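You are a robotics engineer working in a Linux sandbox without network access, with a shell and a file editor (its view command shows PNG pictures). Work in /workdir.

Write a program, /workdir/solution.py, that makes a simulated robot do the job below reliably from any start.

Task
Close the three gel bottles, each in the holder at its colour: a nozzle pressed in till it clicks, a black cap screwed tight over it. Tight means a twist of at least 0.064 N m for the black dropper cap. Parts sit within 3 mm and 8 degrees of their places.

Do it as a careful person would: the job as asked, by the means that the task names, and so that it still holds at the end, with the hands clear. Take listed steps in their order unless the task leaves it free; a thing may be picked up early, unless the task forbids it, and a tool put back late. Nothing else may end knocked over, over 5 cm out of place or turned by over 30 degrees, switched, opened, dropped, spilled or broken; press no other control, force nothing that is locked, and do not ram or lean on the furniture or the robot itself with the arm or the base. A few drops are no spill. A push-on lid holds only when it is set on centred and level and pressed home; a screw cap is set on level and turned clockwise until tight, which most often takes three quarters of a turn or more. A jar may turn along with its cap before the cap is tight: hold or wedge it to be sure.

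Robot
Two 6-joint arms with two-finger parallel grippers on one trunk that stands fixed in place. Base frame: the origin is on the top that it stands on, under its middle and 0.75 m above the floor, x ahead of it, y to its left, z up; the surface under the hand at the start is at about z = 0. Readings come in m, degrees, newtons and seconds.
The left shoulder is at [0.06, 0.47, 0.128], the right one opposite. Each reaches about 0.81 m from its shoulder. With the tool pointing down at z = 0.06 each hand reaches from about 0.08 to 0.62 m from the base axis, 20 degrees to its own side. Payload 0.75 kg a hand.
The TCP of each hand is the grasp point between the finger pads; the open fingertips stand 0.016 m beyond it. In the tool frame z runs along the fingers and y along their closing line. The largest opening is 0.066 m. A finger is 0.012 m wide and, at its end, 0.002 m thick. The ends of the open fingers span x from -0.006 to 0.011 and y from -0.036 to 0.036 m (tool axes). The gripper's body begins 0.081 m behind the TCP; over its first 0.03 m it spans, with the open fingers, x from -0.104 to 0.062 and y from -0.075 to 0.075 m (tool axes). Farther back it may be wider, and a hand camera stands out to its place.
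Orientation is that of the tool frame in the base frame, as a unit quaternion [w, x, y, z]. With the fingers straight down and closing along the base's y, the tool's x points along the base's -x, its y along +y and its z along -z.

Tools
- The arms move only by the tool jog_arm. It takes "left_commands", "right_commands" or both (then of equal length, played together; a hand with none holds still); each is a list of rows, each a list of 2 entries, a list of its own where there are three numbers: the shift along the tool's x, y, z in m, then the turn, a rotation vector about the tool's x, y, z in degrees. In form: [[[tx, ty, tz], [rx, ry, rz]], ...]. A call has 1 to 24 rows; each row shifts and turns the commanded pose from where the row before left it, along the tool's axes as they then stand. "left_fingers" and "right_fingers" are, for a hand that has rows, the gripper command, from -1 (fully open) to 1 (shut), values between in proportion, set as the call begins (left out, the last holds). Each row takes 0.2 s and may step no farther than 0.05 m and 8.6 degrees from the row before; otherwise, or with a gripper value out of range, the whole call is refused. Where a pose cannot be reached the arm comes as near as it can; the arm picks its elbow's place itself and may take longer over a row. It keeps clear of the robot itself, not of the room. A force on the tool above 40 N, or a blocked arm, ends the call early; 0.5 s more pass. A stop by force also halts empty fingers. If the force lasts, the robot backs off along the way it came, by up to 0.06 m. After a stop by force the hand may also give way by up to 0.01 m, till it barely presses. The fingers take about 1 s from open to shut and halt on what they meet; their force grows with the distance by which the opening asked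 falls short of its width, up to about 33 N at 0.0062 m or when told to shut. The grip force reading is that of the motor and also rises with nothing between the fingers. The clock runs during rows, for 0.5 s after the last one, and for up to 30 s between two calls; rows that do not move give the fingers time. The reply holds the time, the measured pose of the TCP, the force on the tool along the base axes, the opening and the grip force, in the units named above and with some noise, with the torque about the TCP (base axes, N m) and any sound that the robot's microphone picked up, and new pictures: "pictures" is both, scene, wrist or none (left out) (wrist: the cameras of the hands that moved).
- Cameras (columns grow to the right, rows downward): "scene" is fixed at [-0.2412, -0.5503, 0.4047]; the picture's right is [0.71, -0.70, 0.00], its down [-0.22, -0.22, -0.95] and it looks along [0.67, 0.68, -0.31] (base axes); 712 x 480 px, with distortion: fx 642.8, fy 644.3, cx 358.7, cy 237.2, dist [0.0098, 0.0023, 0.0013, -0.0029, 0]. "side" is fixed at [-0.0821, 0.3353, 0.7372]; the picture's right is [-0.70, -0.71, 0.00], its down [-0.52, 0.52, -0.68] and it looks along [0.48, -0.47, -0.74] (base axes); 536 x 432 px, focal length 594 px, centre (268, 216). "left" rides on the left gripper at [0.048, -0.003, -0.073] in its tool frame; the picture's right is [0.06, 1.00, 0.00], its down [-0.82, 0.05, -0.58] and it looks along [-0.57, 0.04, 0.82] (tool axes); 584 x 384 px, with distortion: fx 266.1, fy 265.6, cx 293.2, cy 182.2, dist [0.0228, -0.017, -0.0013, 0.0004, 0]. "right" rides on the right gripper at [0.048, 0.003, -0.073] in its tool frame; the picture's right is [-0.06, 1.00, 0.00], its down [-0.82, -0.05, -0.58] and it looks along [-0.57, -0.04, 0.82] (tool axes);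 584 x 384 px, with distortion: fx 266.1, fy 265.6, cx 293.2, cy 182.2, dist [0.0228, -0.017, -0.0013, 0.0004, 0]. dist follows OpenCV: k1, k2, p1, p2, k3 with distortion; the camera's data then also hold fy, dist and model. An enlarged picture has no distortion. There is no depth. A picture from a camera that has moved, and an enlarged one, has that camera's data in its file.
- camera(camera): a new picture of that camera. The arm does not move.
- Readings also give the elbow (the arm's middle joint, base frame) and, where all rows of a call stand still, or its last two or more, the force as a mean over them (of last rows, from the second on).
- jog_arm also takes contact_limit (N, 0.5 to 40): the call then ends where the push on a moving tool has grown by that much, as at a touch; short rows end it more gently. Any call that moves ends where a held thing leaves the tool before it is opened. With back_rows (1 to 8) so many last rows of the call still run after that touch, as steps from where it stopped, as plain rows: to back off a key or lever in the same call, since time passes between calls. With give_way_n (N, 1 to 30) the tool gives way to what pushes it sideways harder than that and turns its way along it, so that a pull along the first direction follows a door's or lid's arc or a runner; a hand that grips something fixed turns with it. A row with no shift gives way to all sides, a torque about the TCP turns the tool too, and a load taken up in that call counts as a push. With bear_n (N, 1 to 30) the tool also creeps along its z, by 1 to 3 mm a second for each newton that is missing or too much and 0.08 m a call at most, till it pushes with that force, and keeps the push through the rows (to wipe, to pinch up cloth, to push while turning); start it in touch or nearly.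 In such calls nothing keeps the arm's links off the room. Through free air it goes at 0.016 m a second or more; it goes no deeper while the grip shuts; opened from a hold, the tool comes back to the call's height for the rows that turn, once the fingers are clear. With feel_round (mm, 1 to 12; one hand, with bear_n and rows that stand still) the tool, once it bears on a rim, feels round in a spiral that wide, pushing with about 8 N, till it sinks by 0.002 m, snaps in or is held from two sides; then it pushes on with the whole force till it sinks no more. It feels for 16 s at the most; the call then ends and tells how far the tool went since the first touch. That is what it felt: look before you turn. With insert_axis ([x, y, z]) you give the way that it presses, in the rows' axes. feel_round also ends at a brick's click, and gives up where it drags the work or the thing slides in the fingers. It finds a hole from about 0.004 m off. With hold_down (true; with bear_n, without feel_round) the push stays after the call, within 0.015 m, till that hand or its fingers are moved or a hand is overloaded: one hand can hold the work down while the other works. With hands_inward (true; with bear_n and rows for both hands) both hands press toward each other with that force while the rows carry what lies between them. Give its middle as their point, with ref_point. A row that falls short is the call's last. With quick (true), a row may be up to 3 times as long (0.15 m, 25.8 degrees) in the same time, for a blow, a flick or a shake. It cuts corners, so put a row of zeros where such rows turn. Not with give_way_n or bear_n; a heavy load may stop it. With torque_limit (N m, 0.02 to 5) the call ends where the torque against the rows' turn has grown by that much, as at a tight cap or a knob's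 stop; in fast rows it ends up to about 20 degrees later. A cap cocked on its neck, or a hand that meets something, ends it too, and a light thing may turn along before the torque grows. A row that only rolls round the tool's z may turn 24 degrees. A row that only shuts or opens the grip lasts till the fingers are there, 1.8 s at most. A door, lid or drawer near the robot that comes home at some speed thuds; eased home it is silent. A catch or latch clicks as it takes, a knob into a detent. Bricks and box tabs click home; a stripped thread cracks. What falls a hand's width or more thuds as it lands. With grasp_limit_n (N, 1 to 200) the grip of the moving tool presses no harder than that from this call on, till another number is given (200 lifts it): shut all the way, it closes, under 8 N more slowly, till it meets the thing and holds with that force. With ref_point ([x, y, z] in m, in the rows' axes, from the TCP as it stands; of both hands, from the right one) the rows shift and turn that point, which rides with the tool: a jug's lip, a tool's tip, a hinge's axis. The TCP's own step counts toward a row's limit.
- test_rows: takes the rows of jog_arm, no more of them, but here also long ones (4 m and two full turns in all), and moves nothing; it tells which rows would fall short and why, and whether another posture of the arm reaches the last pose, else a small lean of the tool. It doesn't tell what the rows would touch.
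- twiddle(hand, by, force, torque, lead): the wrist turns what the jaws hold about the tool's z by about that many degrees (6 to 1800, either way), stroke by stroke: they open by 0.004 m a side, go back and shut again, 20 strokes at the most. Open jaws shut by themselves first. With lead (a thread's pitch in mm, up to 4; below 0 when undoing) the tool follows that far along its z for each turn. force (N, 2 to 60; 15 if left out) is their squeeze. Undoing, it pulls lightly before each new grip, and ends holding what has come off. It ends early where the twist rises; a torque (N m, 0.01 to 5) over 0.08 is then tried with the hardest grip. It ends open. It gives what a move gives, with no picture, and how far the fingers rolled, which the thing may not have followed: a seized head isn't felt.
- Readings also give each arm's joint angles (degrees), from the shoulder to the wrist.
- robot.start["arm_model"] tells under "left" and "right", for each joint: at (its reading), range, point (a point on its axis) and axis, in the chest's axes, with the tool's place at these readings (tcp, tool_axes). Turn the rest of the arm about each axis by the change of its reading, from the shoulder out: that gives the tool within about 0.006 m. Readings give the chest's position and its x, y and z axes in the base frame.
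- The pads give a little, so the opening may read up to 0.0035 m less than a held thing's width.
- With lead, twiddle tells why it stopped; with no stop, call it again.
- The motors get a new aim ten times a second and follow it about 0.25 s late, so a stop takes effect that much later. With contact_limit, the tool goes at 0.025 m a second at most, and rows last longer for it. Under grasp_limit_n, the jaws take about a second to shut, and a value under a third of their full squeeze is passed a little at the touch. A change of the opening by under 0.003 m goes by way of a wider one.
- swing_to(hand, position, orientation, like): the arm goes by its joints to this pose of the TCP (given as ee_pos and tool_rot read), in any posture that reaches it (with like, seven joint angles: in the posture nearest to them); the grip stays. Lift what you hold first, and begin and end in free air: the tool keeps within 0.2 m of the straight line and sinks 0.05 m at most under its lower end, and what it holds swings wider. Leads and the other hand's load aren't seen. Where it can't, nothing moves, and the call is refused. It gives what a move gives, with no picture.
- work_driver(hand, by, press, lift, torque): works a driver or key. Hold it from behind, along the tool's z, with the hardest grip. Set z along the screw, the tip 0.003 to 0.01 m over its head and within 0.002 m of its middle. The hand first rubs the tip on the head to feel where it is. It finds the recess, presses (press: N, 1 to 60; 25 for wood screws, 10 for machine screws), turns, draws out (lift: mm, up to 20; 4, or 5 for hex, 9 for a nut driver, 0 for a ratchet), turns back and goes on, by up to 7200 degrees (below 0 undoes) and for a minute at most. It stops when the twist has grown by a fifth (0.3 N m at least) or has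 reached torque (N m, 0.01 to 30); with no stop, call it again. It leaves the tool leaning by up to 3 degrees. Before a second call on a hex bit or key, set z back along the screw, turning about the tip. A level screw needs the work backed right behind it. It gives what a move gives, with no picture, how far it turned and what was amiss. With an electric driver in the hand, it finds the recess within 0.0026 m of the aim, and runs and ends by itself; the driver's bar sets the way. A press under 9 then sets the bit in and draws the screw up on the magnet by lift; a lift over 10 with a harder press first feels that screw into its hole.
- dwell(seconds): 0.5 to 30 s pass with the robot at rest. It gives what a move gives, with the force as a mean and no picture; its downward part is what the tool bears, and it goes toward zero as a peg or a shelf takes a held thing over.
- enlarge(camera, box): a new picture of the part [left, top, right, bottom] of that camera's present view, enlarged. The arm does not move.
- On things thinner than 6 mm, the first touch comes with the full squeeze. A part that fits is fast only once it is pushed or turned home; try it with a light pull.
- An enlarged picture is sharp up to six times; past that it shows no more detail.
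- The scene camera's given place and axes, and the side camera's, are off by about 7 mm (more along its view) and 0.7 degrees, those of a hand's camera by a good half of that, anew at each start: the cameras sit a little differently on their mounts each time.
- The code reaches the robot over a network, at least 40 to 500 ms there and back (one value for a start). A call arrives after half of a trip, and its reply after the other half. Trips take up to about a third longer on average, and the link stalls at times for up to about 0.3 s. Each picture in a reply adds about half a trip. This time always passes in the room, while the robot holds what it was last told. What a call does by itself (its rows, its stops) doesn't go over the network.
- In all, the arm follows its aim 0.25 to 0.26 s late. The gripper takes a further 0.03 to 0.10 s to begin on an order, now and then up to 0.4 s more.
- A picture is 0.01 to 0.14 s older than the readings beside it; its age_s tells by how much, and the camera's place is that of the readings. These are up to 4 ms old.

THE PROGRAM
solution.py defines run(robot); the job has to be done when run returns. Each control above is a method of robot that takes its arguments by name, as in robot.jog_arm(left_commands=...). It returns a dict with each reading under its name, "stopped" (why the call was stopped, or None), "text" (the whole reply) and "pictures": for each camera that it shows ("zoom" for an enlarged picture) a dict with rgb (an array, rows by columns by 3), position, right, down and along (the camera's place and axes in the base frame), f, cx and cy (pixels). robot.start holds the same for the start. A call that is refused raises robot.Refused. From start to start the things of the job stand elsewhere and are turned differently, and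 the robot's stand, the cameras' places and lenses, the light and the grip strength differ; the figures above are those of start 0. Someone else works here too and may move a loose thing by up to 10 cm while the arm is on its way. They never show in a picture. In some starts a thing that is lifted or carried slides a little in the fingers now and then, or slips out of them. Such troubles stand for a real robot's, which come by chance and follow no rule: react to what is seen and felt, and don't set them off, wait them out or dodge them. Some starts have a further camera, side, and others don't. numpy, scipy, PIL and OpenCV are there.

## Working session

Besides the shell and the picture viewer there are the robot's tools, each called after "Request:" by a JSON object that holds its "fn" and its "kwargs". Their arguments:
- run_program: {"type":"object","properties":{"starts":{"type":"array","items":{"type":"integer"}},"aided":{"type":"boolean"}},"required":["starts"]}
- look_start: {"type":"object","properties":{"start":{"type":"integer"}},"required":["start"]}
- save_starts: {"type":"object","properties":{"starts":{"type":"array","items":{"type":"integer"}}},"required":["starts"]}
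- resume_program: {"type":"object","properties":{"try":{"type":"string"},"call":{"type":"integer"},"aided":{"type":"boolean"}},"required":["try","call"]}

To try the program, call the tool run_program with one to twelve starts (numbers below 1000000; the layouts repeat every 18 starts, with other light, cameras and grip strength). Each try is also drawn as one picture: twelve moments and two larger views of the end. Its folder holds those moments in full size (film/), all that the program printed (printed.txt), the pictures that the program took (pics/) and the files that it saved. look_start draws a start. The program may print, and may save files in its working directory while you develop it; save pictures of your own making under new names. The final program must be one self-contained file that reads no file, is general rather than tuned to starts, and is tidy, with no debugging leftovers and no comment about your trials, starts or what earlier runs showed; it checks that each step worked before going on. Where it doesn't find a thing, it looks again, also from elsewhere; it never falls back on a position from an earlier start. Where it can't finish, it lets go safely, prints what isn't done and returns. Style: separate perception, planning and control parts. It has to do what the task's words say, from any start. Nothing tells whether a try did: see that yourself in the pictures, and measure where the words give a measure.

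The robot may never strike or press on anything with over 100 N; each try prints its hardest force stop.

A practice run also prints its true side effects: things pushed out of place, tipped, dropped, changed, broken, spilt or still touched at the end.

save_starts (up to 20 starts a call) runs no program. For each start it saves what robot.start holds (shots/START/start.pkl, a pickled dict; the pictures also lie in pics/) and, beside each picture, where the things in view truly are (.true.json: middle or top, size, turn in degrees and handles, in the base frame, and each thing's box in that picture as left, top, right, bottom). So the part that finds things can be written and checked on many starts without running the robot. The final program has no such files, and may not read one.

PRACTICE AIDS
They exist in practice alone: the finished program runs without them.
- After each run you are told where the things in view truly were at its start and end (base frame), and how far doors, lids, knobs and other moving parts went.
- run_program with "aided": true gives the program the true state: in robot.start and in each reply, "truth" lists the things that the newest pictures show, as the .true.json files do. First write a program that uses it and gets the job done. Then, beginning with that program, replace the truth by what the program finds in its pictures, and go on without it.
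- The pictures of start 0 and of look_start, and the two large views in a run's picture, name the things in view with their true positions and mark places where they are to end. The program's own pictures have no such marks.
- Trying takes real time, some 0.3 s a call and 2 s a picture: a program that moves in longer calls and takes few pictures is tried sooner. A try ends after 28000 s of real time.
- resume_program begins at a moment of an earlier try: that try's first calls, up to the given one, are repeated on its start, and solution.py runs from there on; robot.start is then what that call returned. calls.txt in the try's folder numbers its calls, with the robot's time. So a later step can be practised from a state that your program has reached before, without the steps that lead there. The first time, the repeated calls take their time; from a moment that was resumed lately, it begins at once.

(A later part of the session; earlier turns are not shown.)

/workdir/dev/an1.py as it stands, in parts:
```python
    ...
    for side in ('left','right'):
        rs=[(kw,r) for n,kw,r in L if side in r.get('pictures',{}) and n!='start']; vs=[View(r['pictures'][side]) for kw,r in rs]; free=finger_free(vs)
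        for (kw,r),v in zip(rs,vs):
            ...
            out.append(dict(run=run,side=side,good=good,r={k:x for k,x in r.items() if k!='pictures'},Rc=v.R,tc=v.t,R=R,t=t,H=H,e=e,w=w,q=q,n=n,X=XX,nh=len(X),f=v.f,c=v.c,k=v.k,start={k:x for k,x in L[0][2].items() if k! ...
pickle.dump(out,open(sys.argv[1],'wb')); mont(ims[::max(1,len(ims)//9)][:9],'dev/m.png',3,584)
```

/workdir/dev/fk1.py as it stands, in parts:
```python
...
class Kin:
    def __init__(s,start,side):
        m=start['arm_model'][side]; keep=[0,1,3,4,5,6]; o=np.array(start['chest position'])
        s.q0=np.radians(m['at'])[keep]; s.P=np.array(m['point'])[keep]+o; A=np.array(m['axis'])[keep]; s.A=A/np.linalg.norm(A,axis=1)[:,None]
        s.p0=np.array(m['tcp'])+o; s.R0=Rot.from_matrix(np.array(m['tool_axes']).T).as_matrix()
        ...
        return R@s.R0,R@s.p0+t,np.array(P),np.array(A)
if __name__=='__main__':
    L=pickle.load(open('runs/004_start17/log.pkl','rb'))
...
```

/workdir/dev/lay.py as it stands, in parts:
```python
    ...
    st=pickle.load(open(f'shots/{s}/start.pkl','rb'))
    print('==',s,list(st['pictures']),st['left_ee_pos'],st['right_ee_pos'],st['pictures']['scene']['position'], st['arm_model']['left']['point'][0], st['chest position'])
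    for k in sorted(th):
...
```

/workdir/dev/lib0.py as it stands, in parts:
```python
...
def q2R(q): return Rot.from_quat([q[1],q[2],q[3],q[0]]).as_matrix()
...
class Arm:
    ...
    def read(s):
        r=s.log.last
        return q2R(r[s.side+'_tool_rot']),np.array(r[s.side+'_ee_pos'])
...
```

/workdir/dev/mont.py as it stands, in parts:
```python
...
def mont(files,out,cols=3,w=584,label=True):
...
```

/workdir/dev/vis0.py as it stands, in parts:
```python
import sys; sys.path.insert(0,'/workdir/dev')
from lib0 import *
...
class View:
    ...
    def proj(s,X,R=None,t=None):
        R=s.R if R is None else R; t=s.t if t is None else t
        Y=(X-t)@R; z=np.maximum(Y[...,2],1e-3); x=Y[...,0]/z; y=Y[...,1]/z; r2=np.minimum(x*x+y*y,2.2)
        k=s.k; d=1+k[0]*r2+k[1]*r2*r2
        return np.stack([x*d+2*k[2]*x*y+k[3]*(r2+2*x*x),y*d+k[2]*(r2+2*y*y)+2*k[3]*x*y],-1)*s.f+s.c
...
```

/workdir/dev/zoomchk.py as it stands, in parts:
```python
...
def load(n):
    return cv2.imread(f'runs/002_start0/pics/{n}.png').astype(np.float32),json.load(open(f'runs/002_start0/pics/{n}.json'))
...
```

```bash
cd /workdir; cat > dev/rect1.py <<'E'
import sys; sys.path.insert(0,'/workdir/dev')
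from vis0 import *
def ortho(v,c,ex,ey,ext,k,grid):
    x0,x1,y0,y1=ext; xs=np.arange(x0,x1,1/k); ys=np.arange(y1,y0,-1/k); U,V=np.meshgrid(xs,ys)
    uv=v.proj(c+(U[...,None]*ex+V[...,None]*ey)/1000).astype(np.float32)
    im=cv2.remap(v.rgb[:,:,::-1],uv[...,0],uv[...,1],cv2.INTER_CUBIC); im=(255*(im/255.)**.7).astype(np.uint8)
    o=im.copy()
    for x in np.arange(np.ceil(x0/grid)*grid,x1,grid): cv2.line(o,(int((x-x0)*k),0),(int((x-x0)*k),5000),(0,0,255),1); cv2.putText(im,str(int(x)),(int((x-x0)*k),12),0,.35,(0,0,255));cv2.putText(o,str(int(x)),(int((x-x0)*k),12),0,.35,(0,0,255))
    for y in np.arange(np.ceil(y0/grid)*grid,y1,grid): cv2.line(o,(0,int((y1-y)*k)),(5000,int((y1-y)*k)),(0,0,255),1); cv2.putText(im,str(int(y)),(0,int((y1-y)*k)),0,.35,(0,0,255));cv2.putText(o,str(int(y)),(0,int((y1-y)*k)),0,.35,(0,0,255))
    return cv2.addWeighted(im,.7,o,.3,0)
if __name__=='__main__':
    L=pickle.load(open('runs/005_start6/log.pkl','rb')); ims=[]
    idx=[i for i,(n,kw,r) in enumerate(L) if n=='jog_arm' and 'right_commands' in kw]
    for i,ax in zip(idx,(1,0,1,1)):
        r=L[i][2]; R=q2R(r['right_tool_rot']); p=np.array(r['right_ee_pos']); print(r['right_opening'])
        v=View(L[i+1][2]['pictures']['zoom']); ims.append(ortho(v,p,R[:,ax],-R[:,2],(-90,90,-30,190) if ax else (-120,60,-30,190),2.6,20))
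    cv2.imwrite('dev/m.png',np.hstack(ims))
    from mont import mont
    mont([L[i+j][2]['pictures']['zoom' if j!=3 else 'right']['rgb'][:,:,::-1].copy() for j in (2,3,4) for i in idx[:2]+idx[3:]][:9],'dev/m2.png',3,560)
E
python3 dev/rect1.py
```

```text
0.0661
0.0661
0.0161
0.0
```

View /workdir/dev/m.png

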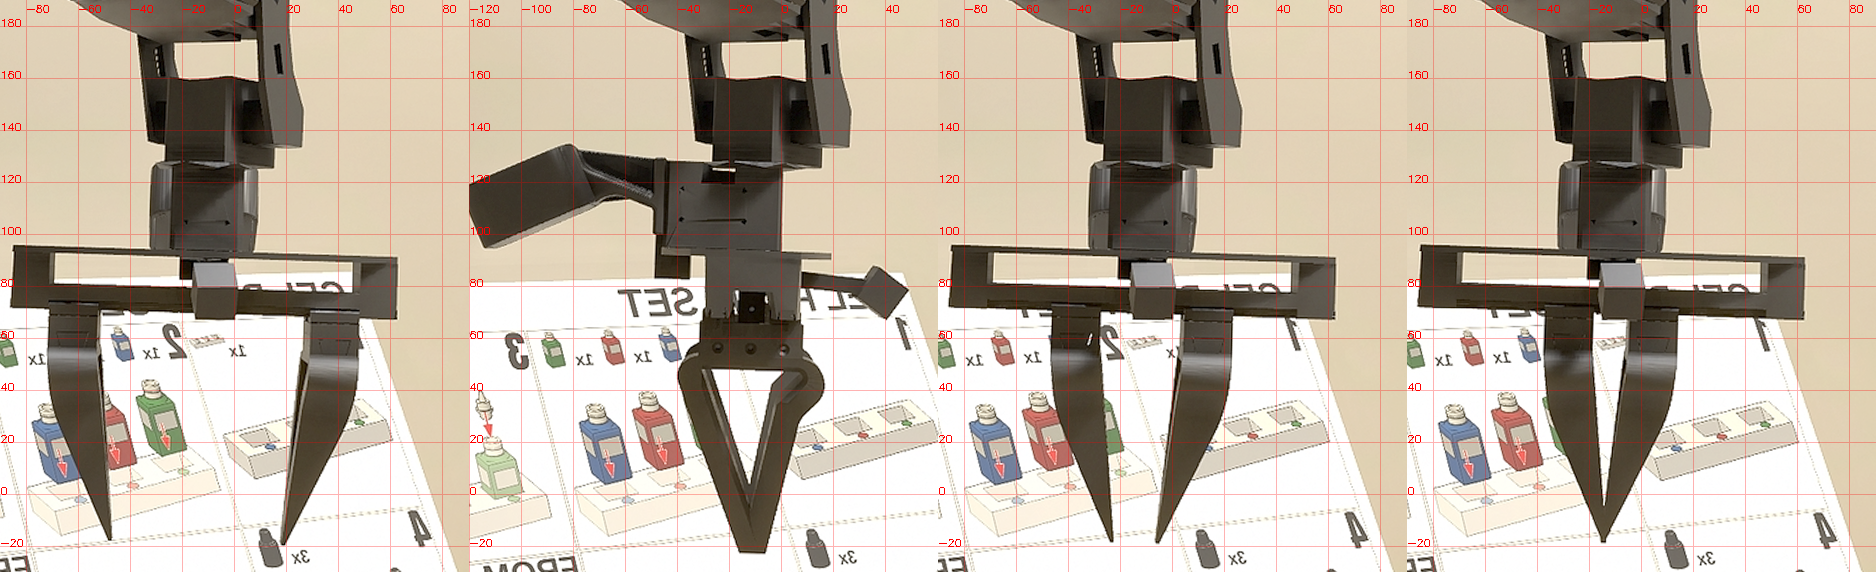

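View /workdir/dev/m2.png

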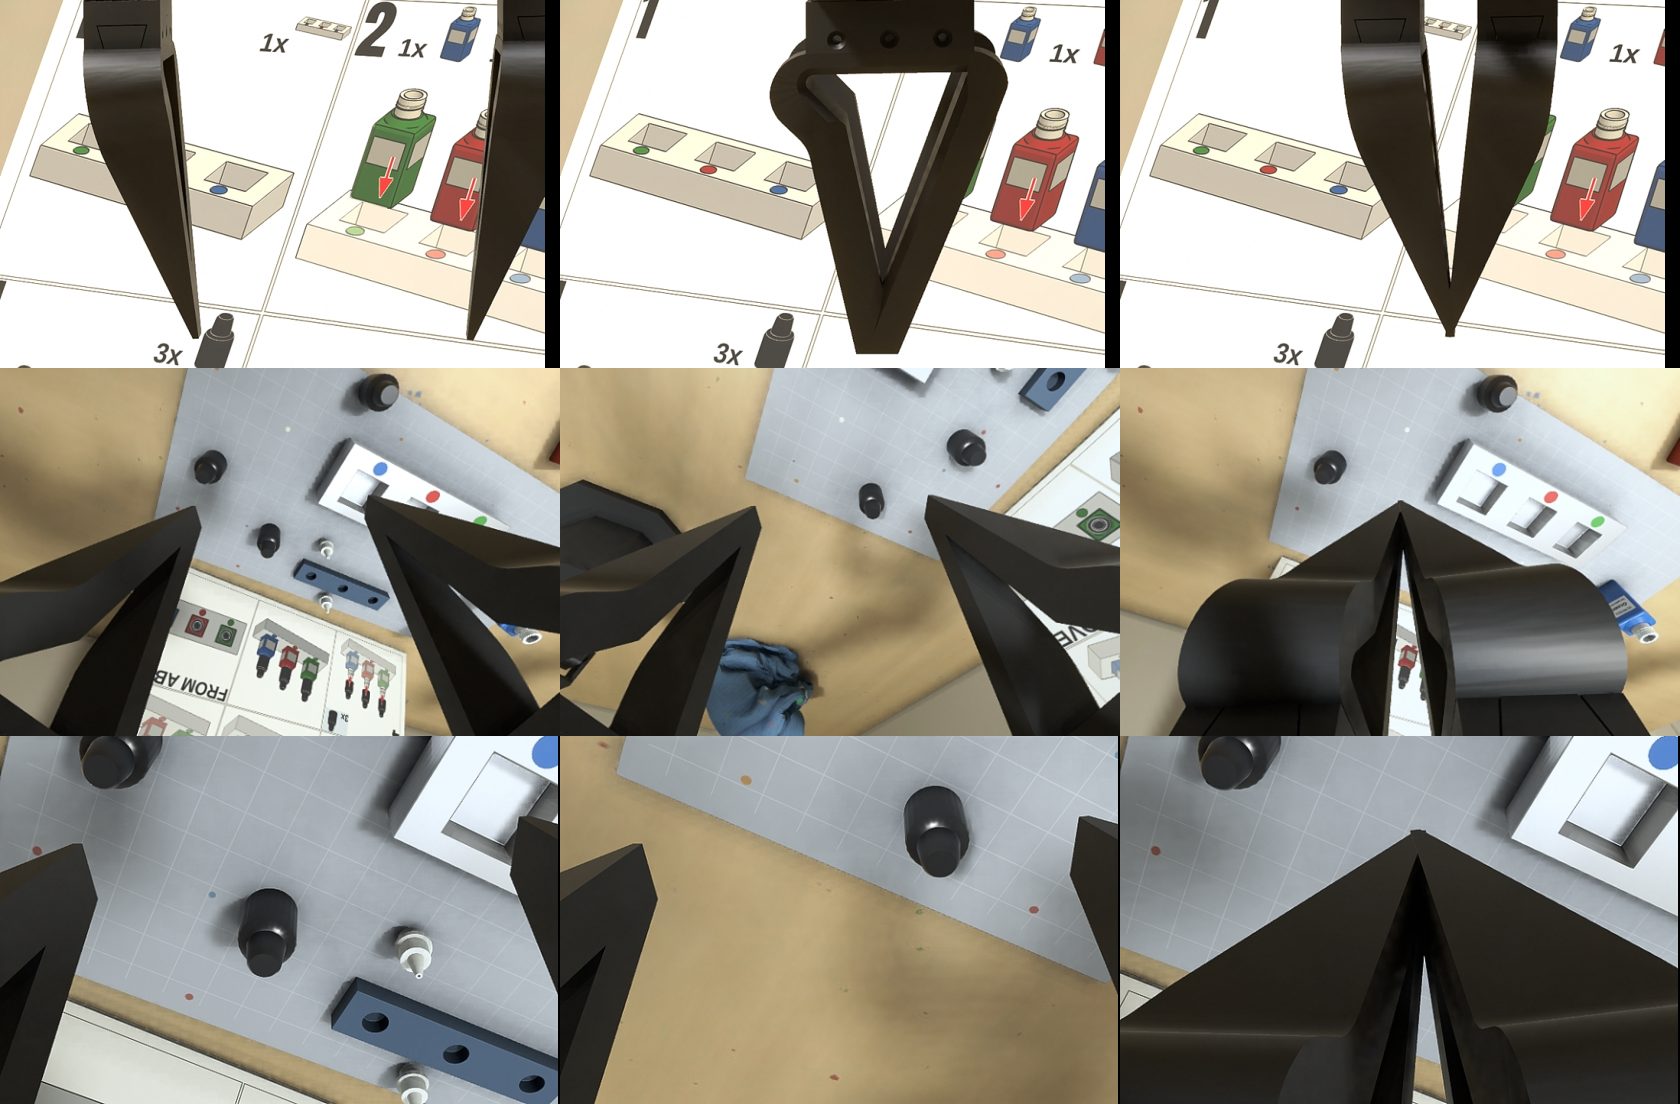

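```bash
cd /workdir; cat > dev/rect2.py <<'E'
import sys; sys.path.insert(0,'/workdir/dev')
from rect1 import *
L=pickle.load(open('runs/005_start6/log.pkl','rb'))
ts=[t for t in L[0][2]['truth'] if t['tilt']==0 and any(k in t['name'] for k in('nozzle','cap','green'))]
zs=[View(r['pictures']['zoom']) for n,kw,r in L[-len(ts):]]
L0=pickle.load(open('shots/0/start.pkl','rb'))
import json
def pic(n):
    j=json.load(open(f'runs/002_start0/pics/{n}.json')); j['rgb']=cv2.imread(f'runs/002_start0/pics/{n}.png')[:,:,::-1].copy(); return View(j)
def ray(v,u): d=v.R@np.r_[(np.array(u)-v.c)/v.f,1]; return d/np.linalg.norm(d)
ims=[]
for v,c,top,u,ext,k,g in ((pic('003_zoom'),[.37,-.111,.009],.032,(277.5,287),(-12,12,-4,36),20,2),(pic('005_zoom'),[.309,-.248,.009],.043,(334,108),(-16,16,-7,46),15.1,2),(pic('002_zoom'),[.389,.071,.009],.076,(510,132),(-22,22,30,83),15.1,2)):
    c=np.array(c); T=c+[0,0,top]; d=ray(v,u); T2=v.t+d*np.linalg.norm(T-v.t); ex=np.cross(d,[0,0,1]); ex/=np.linalg.norm(ex)
    im=ortho(v,T2-[0,0,top],ex,np.array([0,0,1.]),ext,k,g); ims.append(im[:800]); print(im.shape,np.degrees(np.arcsin(d[2])))
cv2.imwrite('dev/m.png',np.hstack(ims))
E
python3 dev/rect2.py
```

```text
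(800, 480, 3) -25.902780793088386
(801, 484, 3) -29.507541449998534
(801, 665, 3) -19.942868003319525
```

View /workdir/dev/m.png

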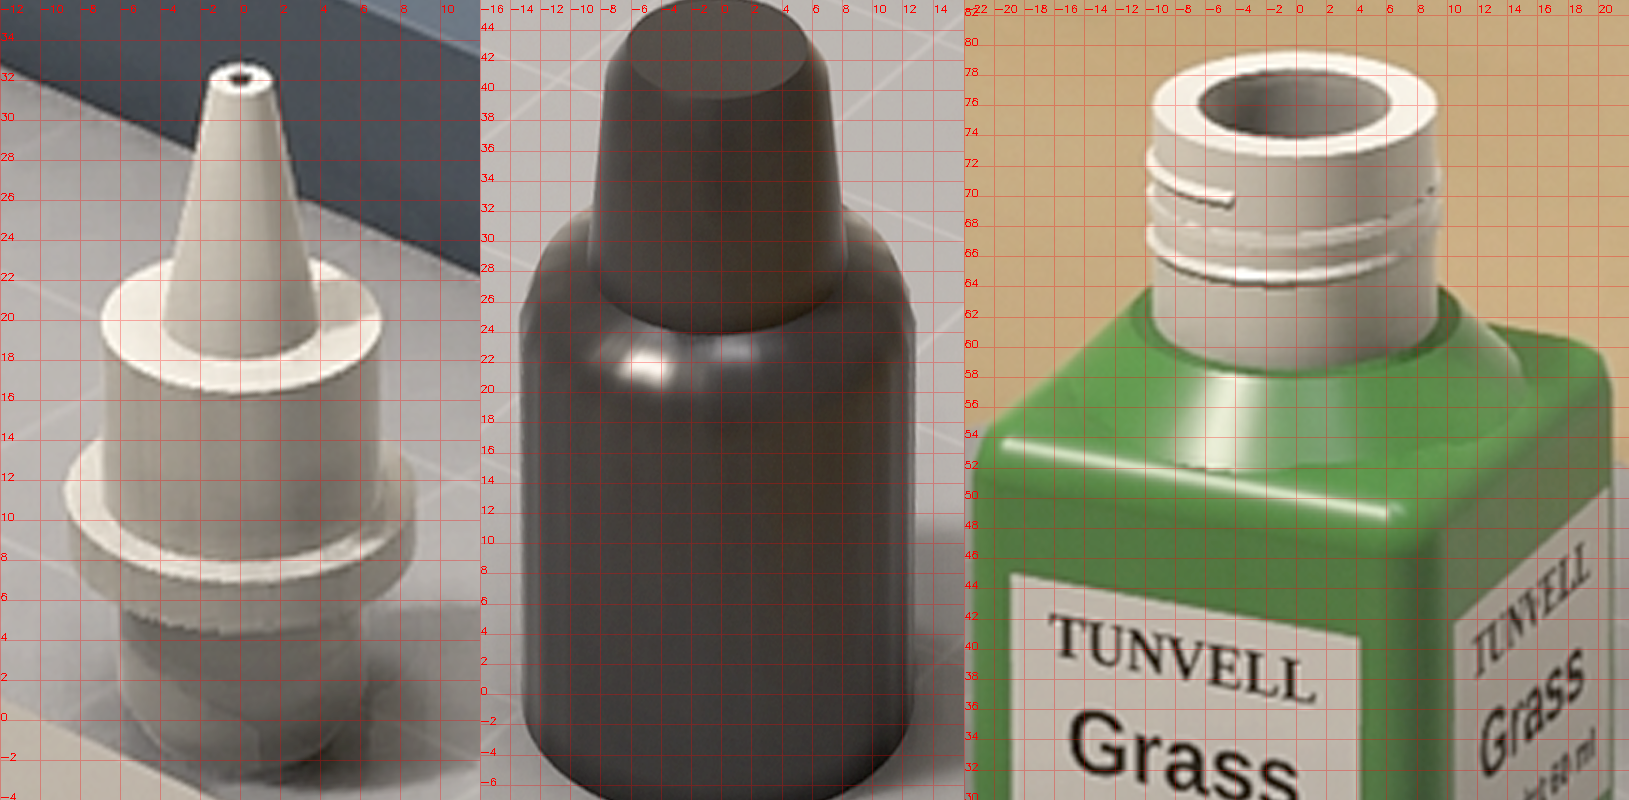

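```bash
mkdir -p /workdir/dev/src; cd /workdir; cat > dev/src/00_head.py <<'E'
"""Close three gel bottles: stand each in its pocket, click a nozzle in, screw a cap on.

Parts of this file: geometry, perception, planning, control, and the job that ties them together.
Lengths are in metres and angles in radians unless a name says otherwise.
"""
from dataclasses import dataclass, field, replace

import cv2
import numpy as np
from scipy import ndimage
from scipy.spatial.transform import Rotation

cv2.setNumThreads(1)

MM = 1e-3
DEG = np.pi / 180
SIDES = ("left", "right")
COLOURS = ("red", "green", "blue")


# ======================================================================================
# Geometry
# ======================================================================================

UP = np.array([0.0, 0.0, 1.0])
DOWN = np.diag([-1.0, 1.0, -1.0])


def unit(v):
    return v / np.maximum(np.linalg.norm(v, axis=-1, keepdims=True), 1e-12)


def turn(vector):
    """Rotation matrices of rotation vectors."""
    vector = np.asarray(vector, float)
    return Rotation.from_rotvec(vector.reshape(-1, 3)).as_matrix().reshape(vector.shape[:-1] + (3, 3))


def turn_vector(matrix):
    return Rotation.from_matrix(matrix).as_rotvec()


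def about(axis, angle):
    """Rotation matrices about the x, y or z axis (0, 1, 2)."""
    angle = np.asarray(angle, float)
    i, j = (axis + 1) % 3, (axis + 2) % 3
    out = np.zeros(angle.shape + (3, 3))
    out[..., axis, axis] = 1
    out[..., i, i] = out[..., j, j] = np.cos(angle)
    out[..., j, i] = np.sin(angle)
    out[..., i, j] = -out[..., j, i]
    return out


def frame(rotation=np.eye(3), position=(0, 0, 0)):
    """Homogeneous transforms; both arguments may be stacks."""
    rotation, position = np.asarray(rotation, float), np.asarray(position, float)
    out = np.zeros(np.broadcast_shapes(rotation.shape[:-2], position.shape[:-1]) + (4, 4))
    out[..., :3, :3] = rotation
    out[..., :3, 3] = position
    out[..., 3, 3] = 1
    return out


def level_frame(x, y, z, yaw=0.0):
    return frame(about(2, yaw), (x, y, z))


def inverse(pose):
    back = np.swapaxes(pose[..., :3, :3], -1, -2)
    return frame(back, -(back @ pose[..., :3, 3, None])[..., 0])


def apply(pose, points):
    """Points carried by a pose, or by each pose of a stack."""
    points = np.asarray(points, float)
    if pose.ndim == 2:
        return points @ pose[:3, :3].T + pose[:3, 3]
    return points @ np.swapaxes(pose[..., :3, :3], -1, -2) + pose[..., None, :3, 3]


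def shifted(pose, offset):
    out = pose.copy()
    out[..., :3, 3] += offset
    return out


def nudged(pose, step, centre=None):
    """A pose shifted by step[:3] and turned by step[3:] about a centre (base axes)."""
    centre = pose[:3, 3] if centre is None else centre
    rotation = turn(step[3:])
    return frame(rotation @ pose[:3, :3], centre + rotation @ (pose[:3, 3] - centre) + step[:3])


def difference(pose, base):
    """The step that nudges base into pose."""
    return np.r_[pose[:3, 3] - base[:3, 3], turn_vector(pose[:3, :3] @ base[:3, :3].T)]


def heading(pose):
    return np.arctan2(pose[1, 0], pose[0, 0])


def lean(pose):
    """Angle between a pose's z axis and the vertical."""
    return np.arccos(np.clip(pose[..., 2, 2], -1, 1))


def wrap(angle, period=2 * np.pi):
    return (angle + period / 2) % period - period / 2


def align(a, b):
    """The least rotation that takes direction a to direction b."""
    normal = np.cross(a, b)
    return turn(unit(normal) * np.arctan2(np.linalg.norm(normal), a @ b))


class Chain:
    """Kinematics of one arm: waist, shoulder, elbow and a three-joint wrist."""

    JOINTS = [0, 1, 3, 4, 5, 6]

    def __init__(self, start, side):
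        model = start["arm_model"][side]
        chest = frame(np.array(start["chest axes"]).T, start["chest position"])
        points = apply(chest, np.array(model["point"])[self.JOINTS])
        at = np.array(model["at"])[self.JOINTS] * DEG
        self.limits = np.array(model["range"])[self.JOINTS] * DEG
        self.sign = np.sign(model["axis"][0][2])
        self.shoulder = points[1]
        self.upper = about(1, -at[1]) @ about(2, -self.sign * at[0]) @ (points[2] - points[1]) * (1, 0, 1)
        self.fore = np.linalg.norm(points[4] - points[2])
        self.hand = np.linalg.norm(apply(chest, model["tcp"]) - points[4])

    def links(self, q):
        """Tool pose, elbow, wrist and joint axes at the joint angles q (one set or a stack)."""
        q = np.asarray(q, float)
        waist = about(2, self.sign * q[..., 0])
        upper = waist @ about(1, q[..., 1])
        fore = upper @ about(1, q[..., 2])
        roll = fore @ about(2, self.sign * q[..., 3])
        tool = roll @ about(1, q[..., 4]) @ about(2, self.sign * q[..., 5])
        elbow = self.shoulder + upper @ self.upper
        wrist = elbow + fore[..., 2] * self.fore
        axes = np.stack([self.sign * waist[..., 2], waist[..., 1], waist[..., 1],
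                         self.sign * fore[..., 2], roll[..., 1], self.sign * tool[..., 2]], -2)
        return frame(tool, wrist + tool[..., 2] * self.hand), elbow, wrist, axes

    def pose(self, q):
        return self.links(q)[0]

    def jacobian(self, q):
        pose, elbow, wrist, axes = self.links(q)
        pivots = np.array([self.shoulder, self.shoulder, elbow, wrist, wrist, wrist])
        return np.vstack([np.cross(axes, pose[:3, 3] - pivots).T, axes.T])

    def joints(self, pose):
        """Joint angles for tool poses, elbow up and wrist bent down; NaN where out of reach."""
        wrist = pose[..., :3, 3] - pose[..., :3, 2] * self.hand - self.shoulder
        azimuth = np.arctan2(wrist[..., 1], wrist[..., 0])
        span, upper = np.linalg.norm(wrist, axis=-1), np.linalg.norm(self.upper)
        offset = np.arctan2(self.upper[0], self.upper[2])
        with np.errstate(invalid="ignore"):
            bend = np.arccos((span ** 2 - upper ** 2 - self.fore ** 2) / (2 * upper * self.fore))
        rise = np.arctan2(self.fore * np.sin(bend), upper + self.fore * np.cos(bend))
        shoulder = np.arccos(wrist[..., 2] / span) - rise - offset
        elbow = bend + offset
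        rest = about(1, -shoulder - elbow) @ about(2, -azimuth) @ pose[..., :3, :3]
        return np.stack([self.sign * azimuth, shoulder, elbow,
                         self.sign * np.arctan2(rest[..., 1, 2], rest[..., 0, 2]),
                         np.arccos(np.clip(rest[..., 2, 2], -1, 1)),
                         self.sign * np.arctan2(rest[..., 2, 1], -rest[..., 2, 0])], -1)
E
cat > solution.py <<'E'
import sys,pickle; sys.path.insert(0,'/workdir/dev')
exec(open('/workdir/dev/src/00_head.py').read())
def run(robot):
    log=[('start',{},robot.start)]; last=[robot.start]
    def call(name,tag=None,**kw):
        r=getattr(robot,name)(**kw); log.append((name,dict(kw,tag=tag),r))
        if 'clock' in r: last[0]=r
        return r
    C={s:Chain(robot.start,s) for s in SIDES}
    rd=lambda s:np.array(last[0][s+'_joint angles'])[Chain.JOINTS]*DEG
    Q={s:rd(s) for s in SIDES}
    def go(s,q,hold=2,**kw):
        c=C[s]; n=1
        while True:
            u=np.linspace(0,1,n+1); P=c.pose(Q[s]+(q-Q[s])*u[:,None]); D=inverse(P[:-1])@P[1:]; w=turn_vector(D[:,:3,:3])/DEG
            if np.linalg.norm(D[:,:3,3],axis=1).max()<.035 and np.linalg.norm(w,axis=1).max()<8.3: break
            n+=1
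        rows=[[d[:3,3].tolist(),x.tolist()] for d,x in zip(D,w)]+[[[0,0,0],[0,0,0]]]*hold
        while rows:
            r=call('jog_arm',tag=(s,q) if len(rows)<=24 else None,**{s+'_commands':rows[:24]},**(kw if len(rows)<=24 else {})); rows=rows[24:]
            if r['stopped']: print('STOP',r['stopped'])
        Q[s]=q
    def P(s,x,y,z,yaw,tilt):
        g=1 if s=='left' else -1
        return C[s].joints(frame(about(2,g*yaw*DEG)@DOWN@about(1,-tilt*DEG),(x,g*y,z)))
    for s in SIDES: go(s,P(s,.24,.40,.26,0,0))
    for s in SIDES:
        for a in ((.33,.27,.24,15,0),(.31,.11,.23,-10,0),(.17,.08,.22,0,-5),(.26,.13,.22,-85,0),(.24,.20,.23,75,0),(.25,.06,.22,160,0),(.32,.10,.21,-40,8)):
            q=P(s,*a); go(s,q,pictures='wrist')
        go(s,P(s,.24,.40,.26,0,0))
    call('camera',camera='scene')
    pickle.dump(log,open('log.pkl','wb'))
E
python3 - <<'E'
import pickle
exec(open('/workdir/dev/src/00_head.py').read())
np.set_printoptions(precision=1,suppress=True)
st=pickle.load(open('/workdir/shots/0/start.pkl','rb'))
for s,g in (('left',1),('right',-1)):
    c=Chain(st,s); q=np.array(st[s+'_joint angles'])[Chain.JOINTS]*DEG; print(c.upper*1000,c.fore,c.hand,c.pose(q)[:3,3]*1000,st[s+'_ee_pos'],c.joints(c.pose(q))/DEG,q/DEG)
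    for x,y,z,yaw,tilt in ((.24,.40,.26,0,0),(.33,.27,.24,15,0),(.31,.11,.23,-10,0),(.17,.08,.22,0,-5),(.26,.13,.22,-85,0),(.24,.20,.23,75,0),(.25,.06,.22,160,0),(.32,.10,.21,-40,8)):
        T=frame(about(2,g*yaw*DEG)@DOWN@about(1,-tilt*DEG),(x,g*y,z)); print(c.joints(T)/DEG, T[:3,2]*10,abs(c.pose(c.joints(T))-T).max().round(6))
E
```

```text
[ 59.5  -0.  300. ] 0.3000463130918292 0.19973254617112352 [347.5  59.4 224.4] [0.3472, 0.0591, 0.2242] [ 55.   33.5  41.3  -0.  106.2  54.6] [ 55.   33.5  41.3   0.  106.2  54.6]
[ 21.3 -31.  112.6  -0.   98.4  21.3] [  0.   0. -10.] 0.0
[36.5 -4.5 92.9 -0.  91.5 51.5] [  0.   0. -10.] 0.0
[55.2 16.  68.4 -0.  95.7 45.2] [  0.   0. -10.] 0.0
[71.9  9.9 79.   4.8 92.6 72.1] [ -0.9   0.  -10. ] 0.0
[ 59.5   6.8  83.1  -0.   90.1 -25.5] [  0.   0. -10.] 0.0
[ 56.3  -6.6  97.3  -0.   89.4 131.3] [  0.   0. -10.] 0.0
[  65.1   18.8   66.1   -0.    95.1 -134.9] [  0.   0. -10.] 0.0
[55.9 13.  76.9 -2.2 82.4 16. ] [ 1.1 -0.9 -9.9] 0.0
[ 59.6  -0.  300.1] 0.29999908333193287 0.19972135589365506 [ 295.9 -192.8  274.5] [0.2957, -0.1927, 0.2746] [ 49.6   2.2  78.5  -0.  100.2  49.4] [ 49.6   2.2  78.5   0.  100.2  49.4]
[ 21.3 -31.  112.6   0.   98.4  21.3] [  0.   0. -10.] 0.0
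[36.5 -4.4 93.   0.  91.5 51.5] [  0.   0. -10.] 0.0
[55.2 16.  68.4  0.  95.6 45.2] [  0.   0. -10.] 0.0
[71.9  9.9 79.   4.8 92.6 72.1] [ -0.9   0.  -10. ] 0.0
[ 59.5   6.8  83.1   0.   90.1 -25.5] [  0.   0. -10.] 0.0
[ 56.3  -6.6  97.3   0.   89.4 131.3] [  0.   0. -10.] 0.0
[  65.1   18.8   66.1    0.    95.1 -134.9] [  0.   0. -10.] 0.0
[55.9 13.  76.9 -2.2 82.4 16. ] [ 1.1  0.9 -9.9] 0.0
```

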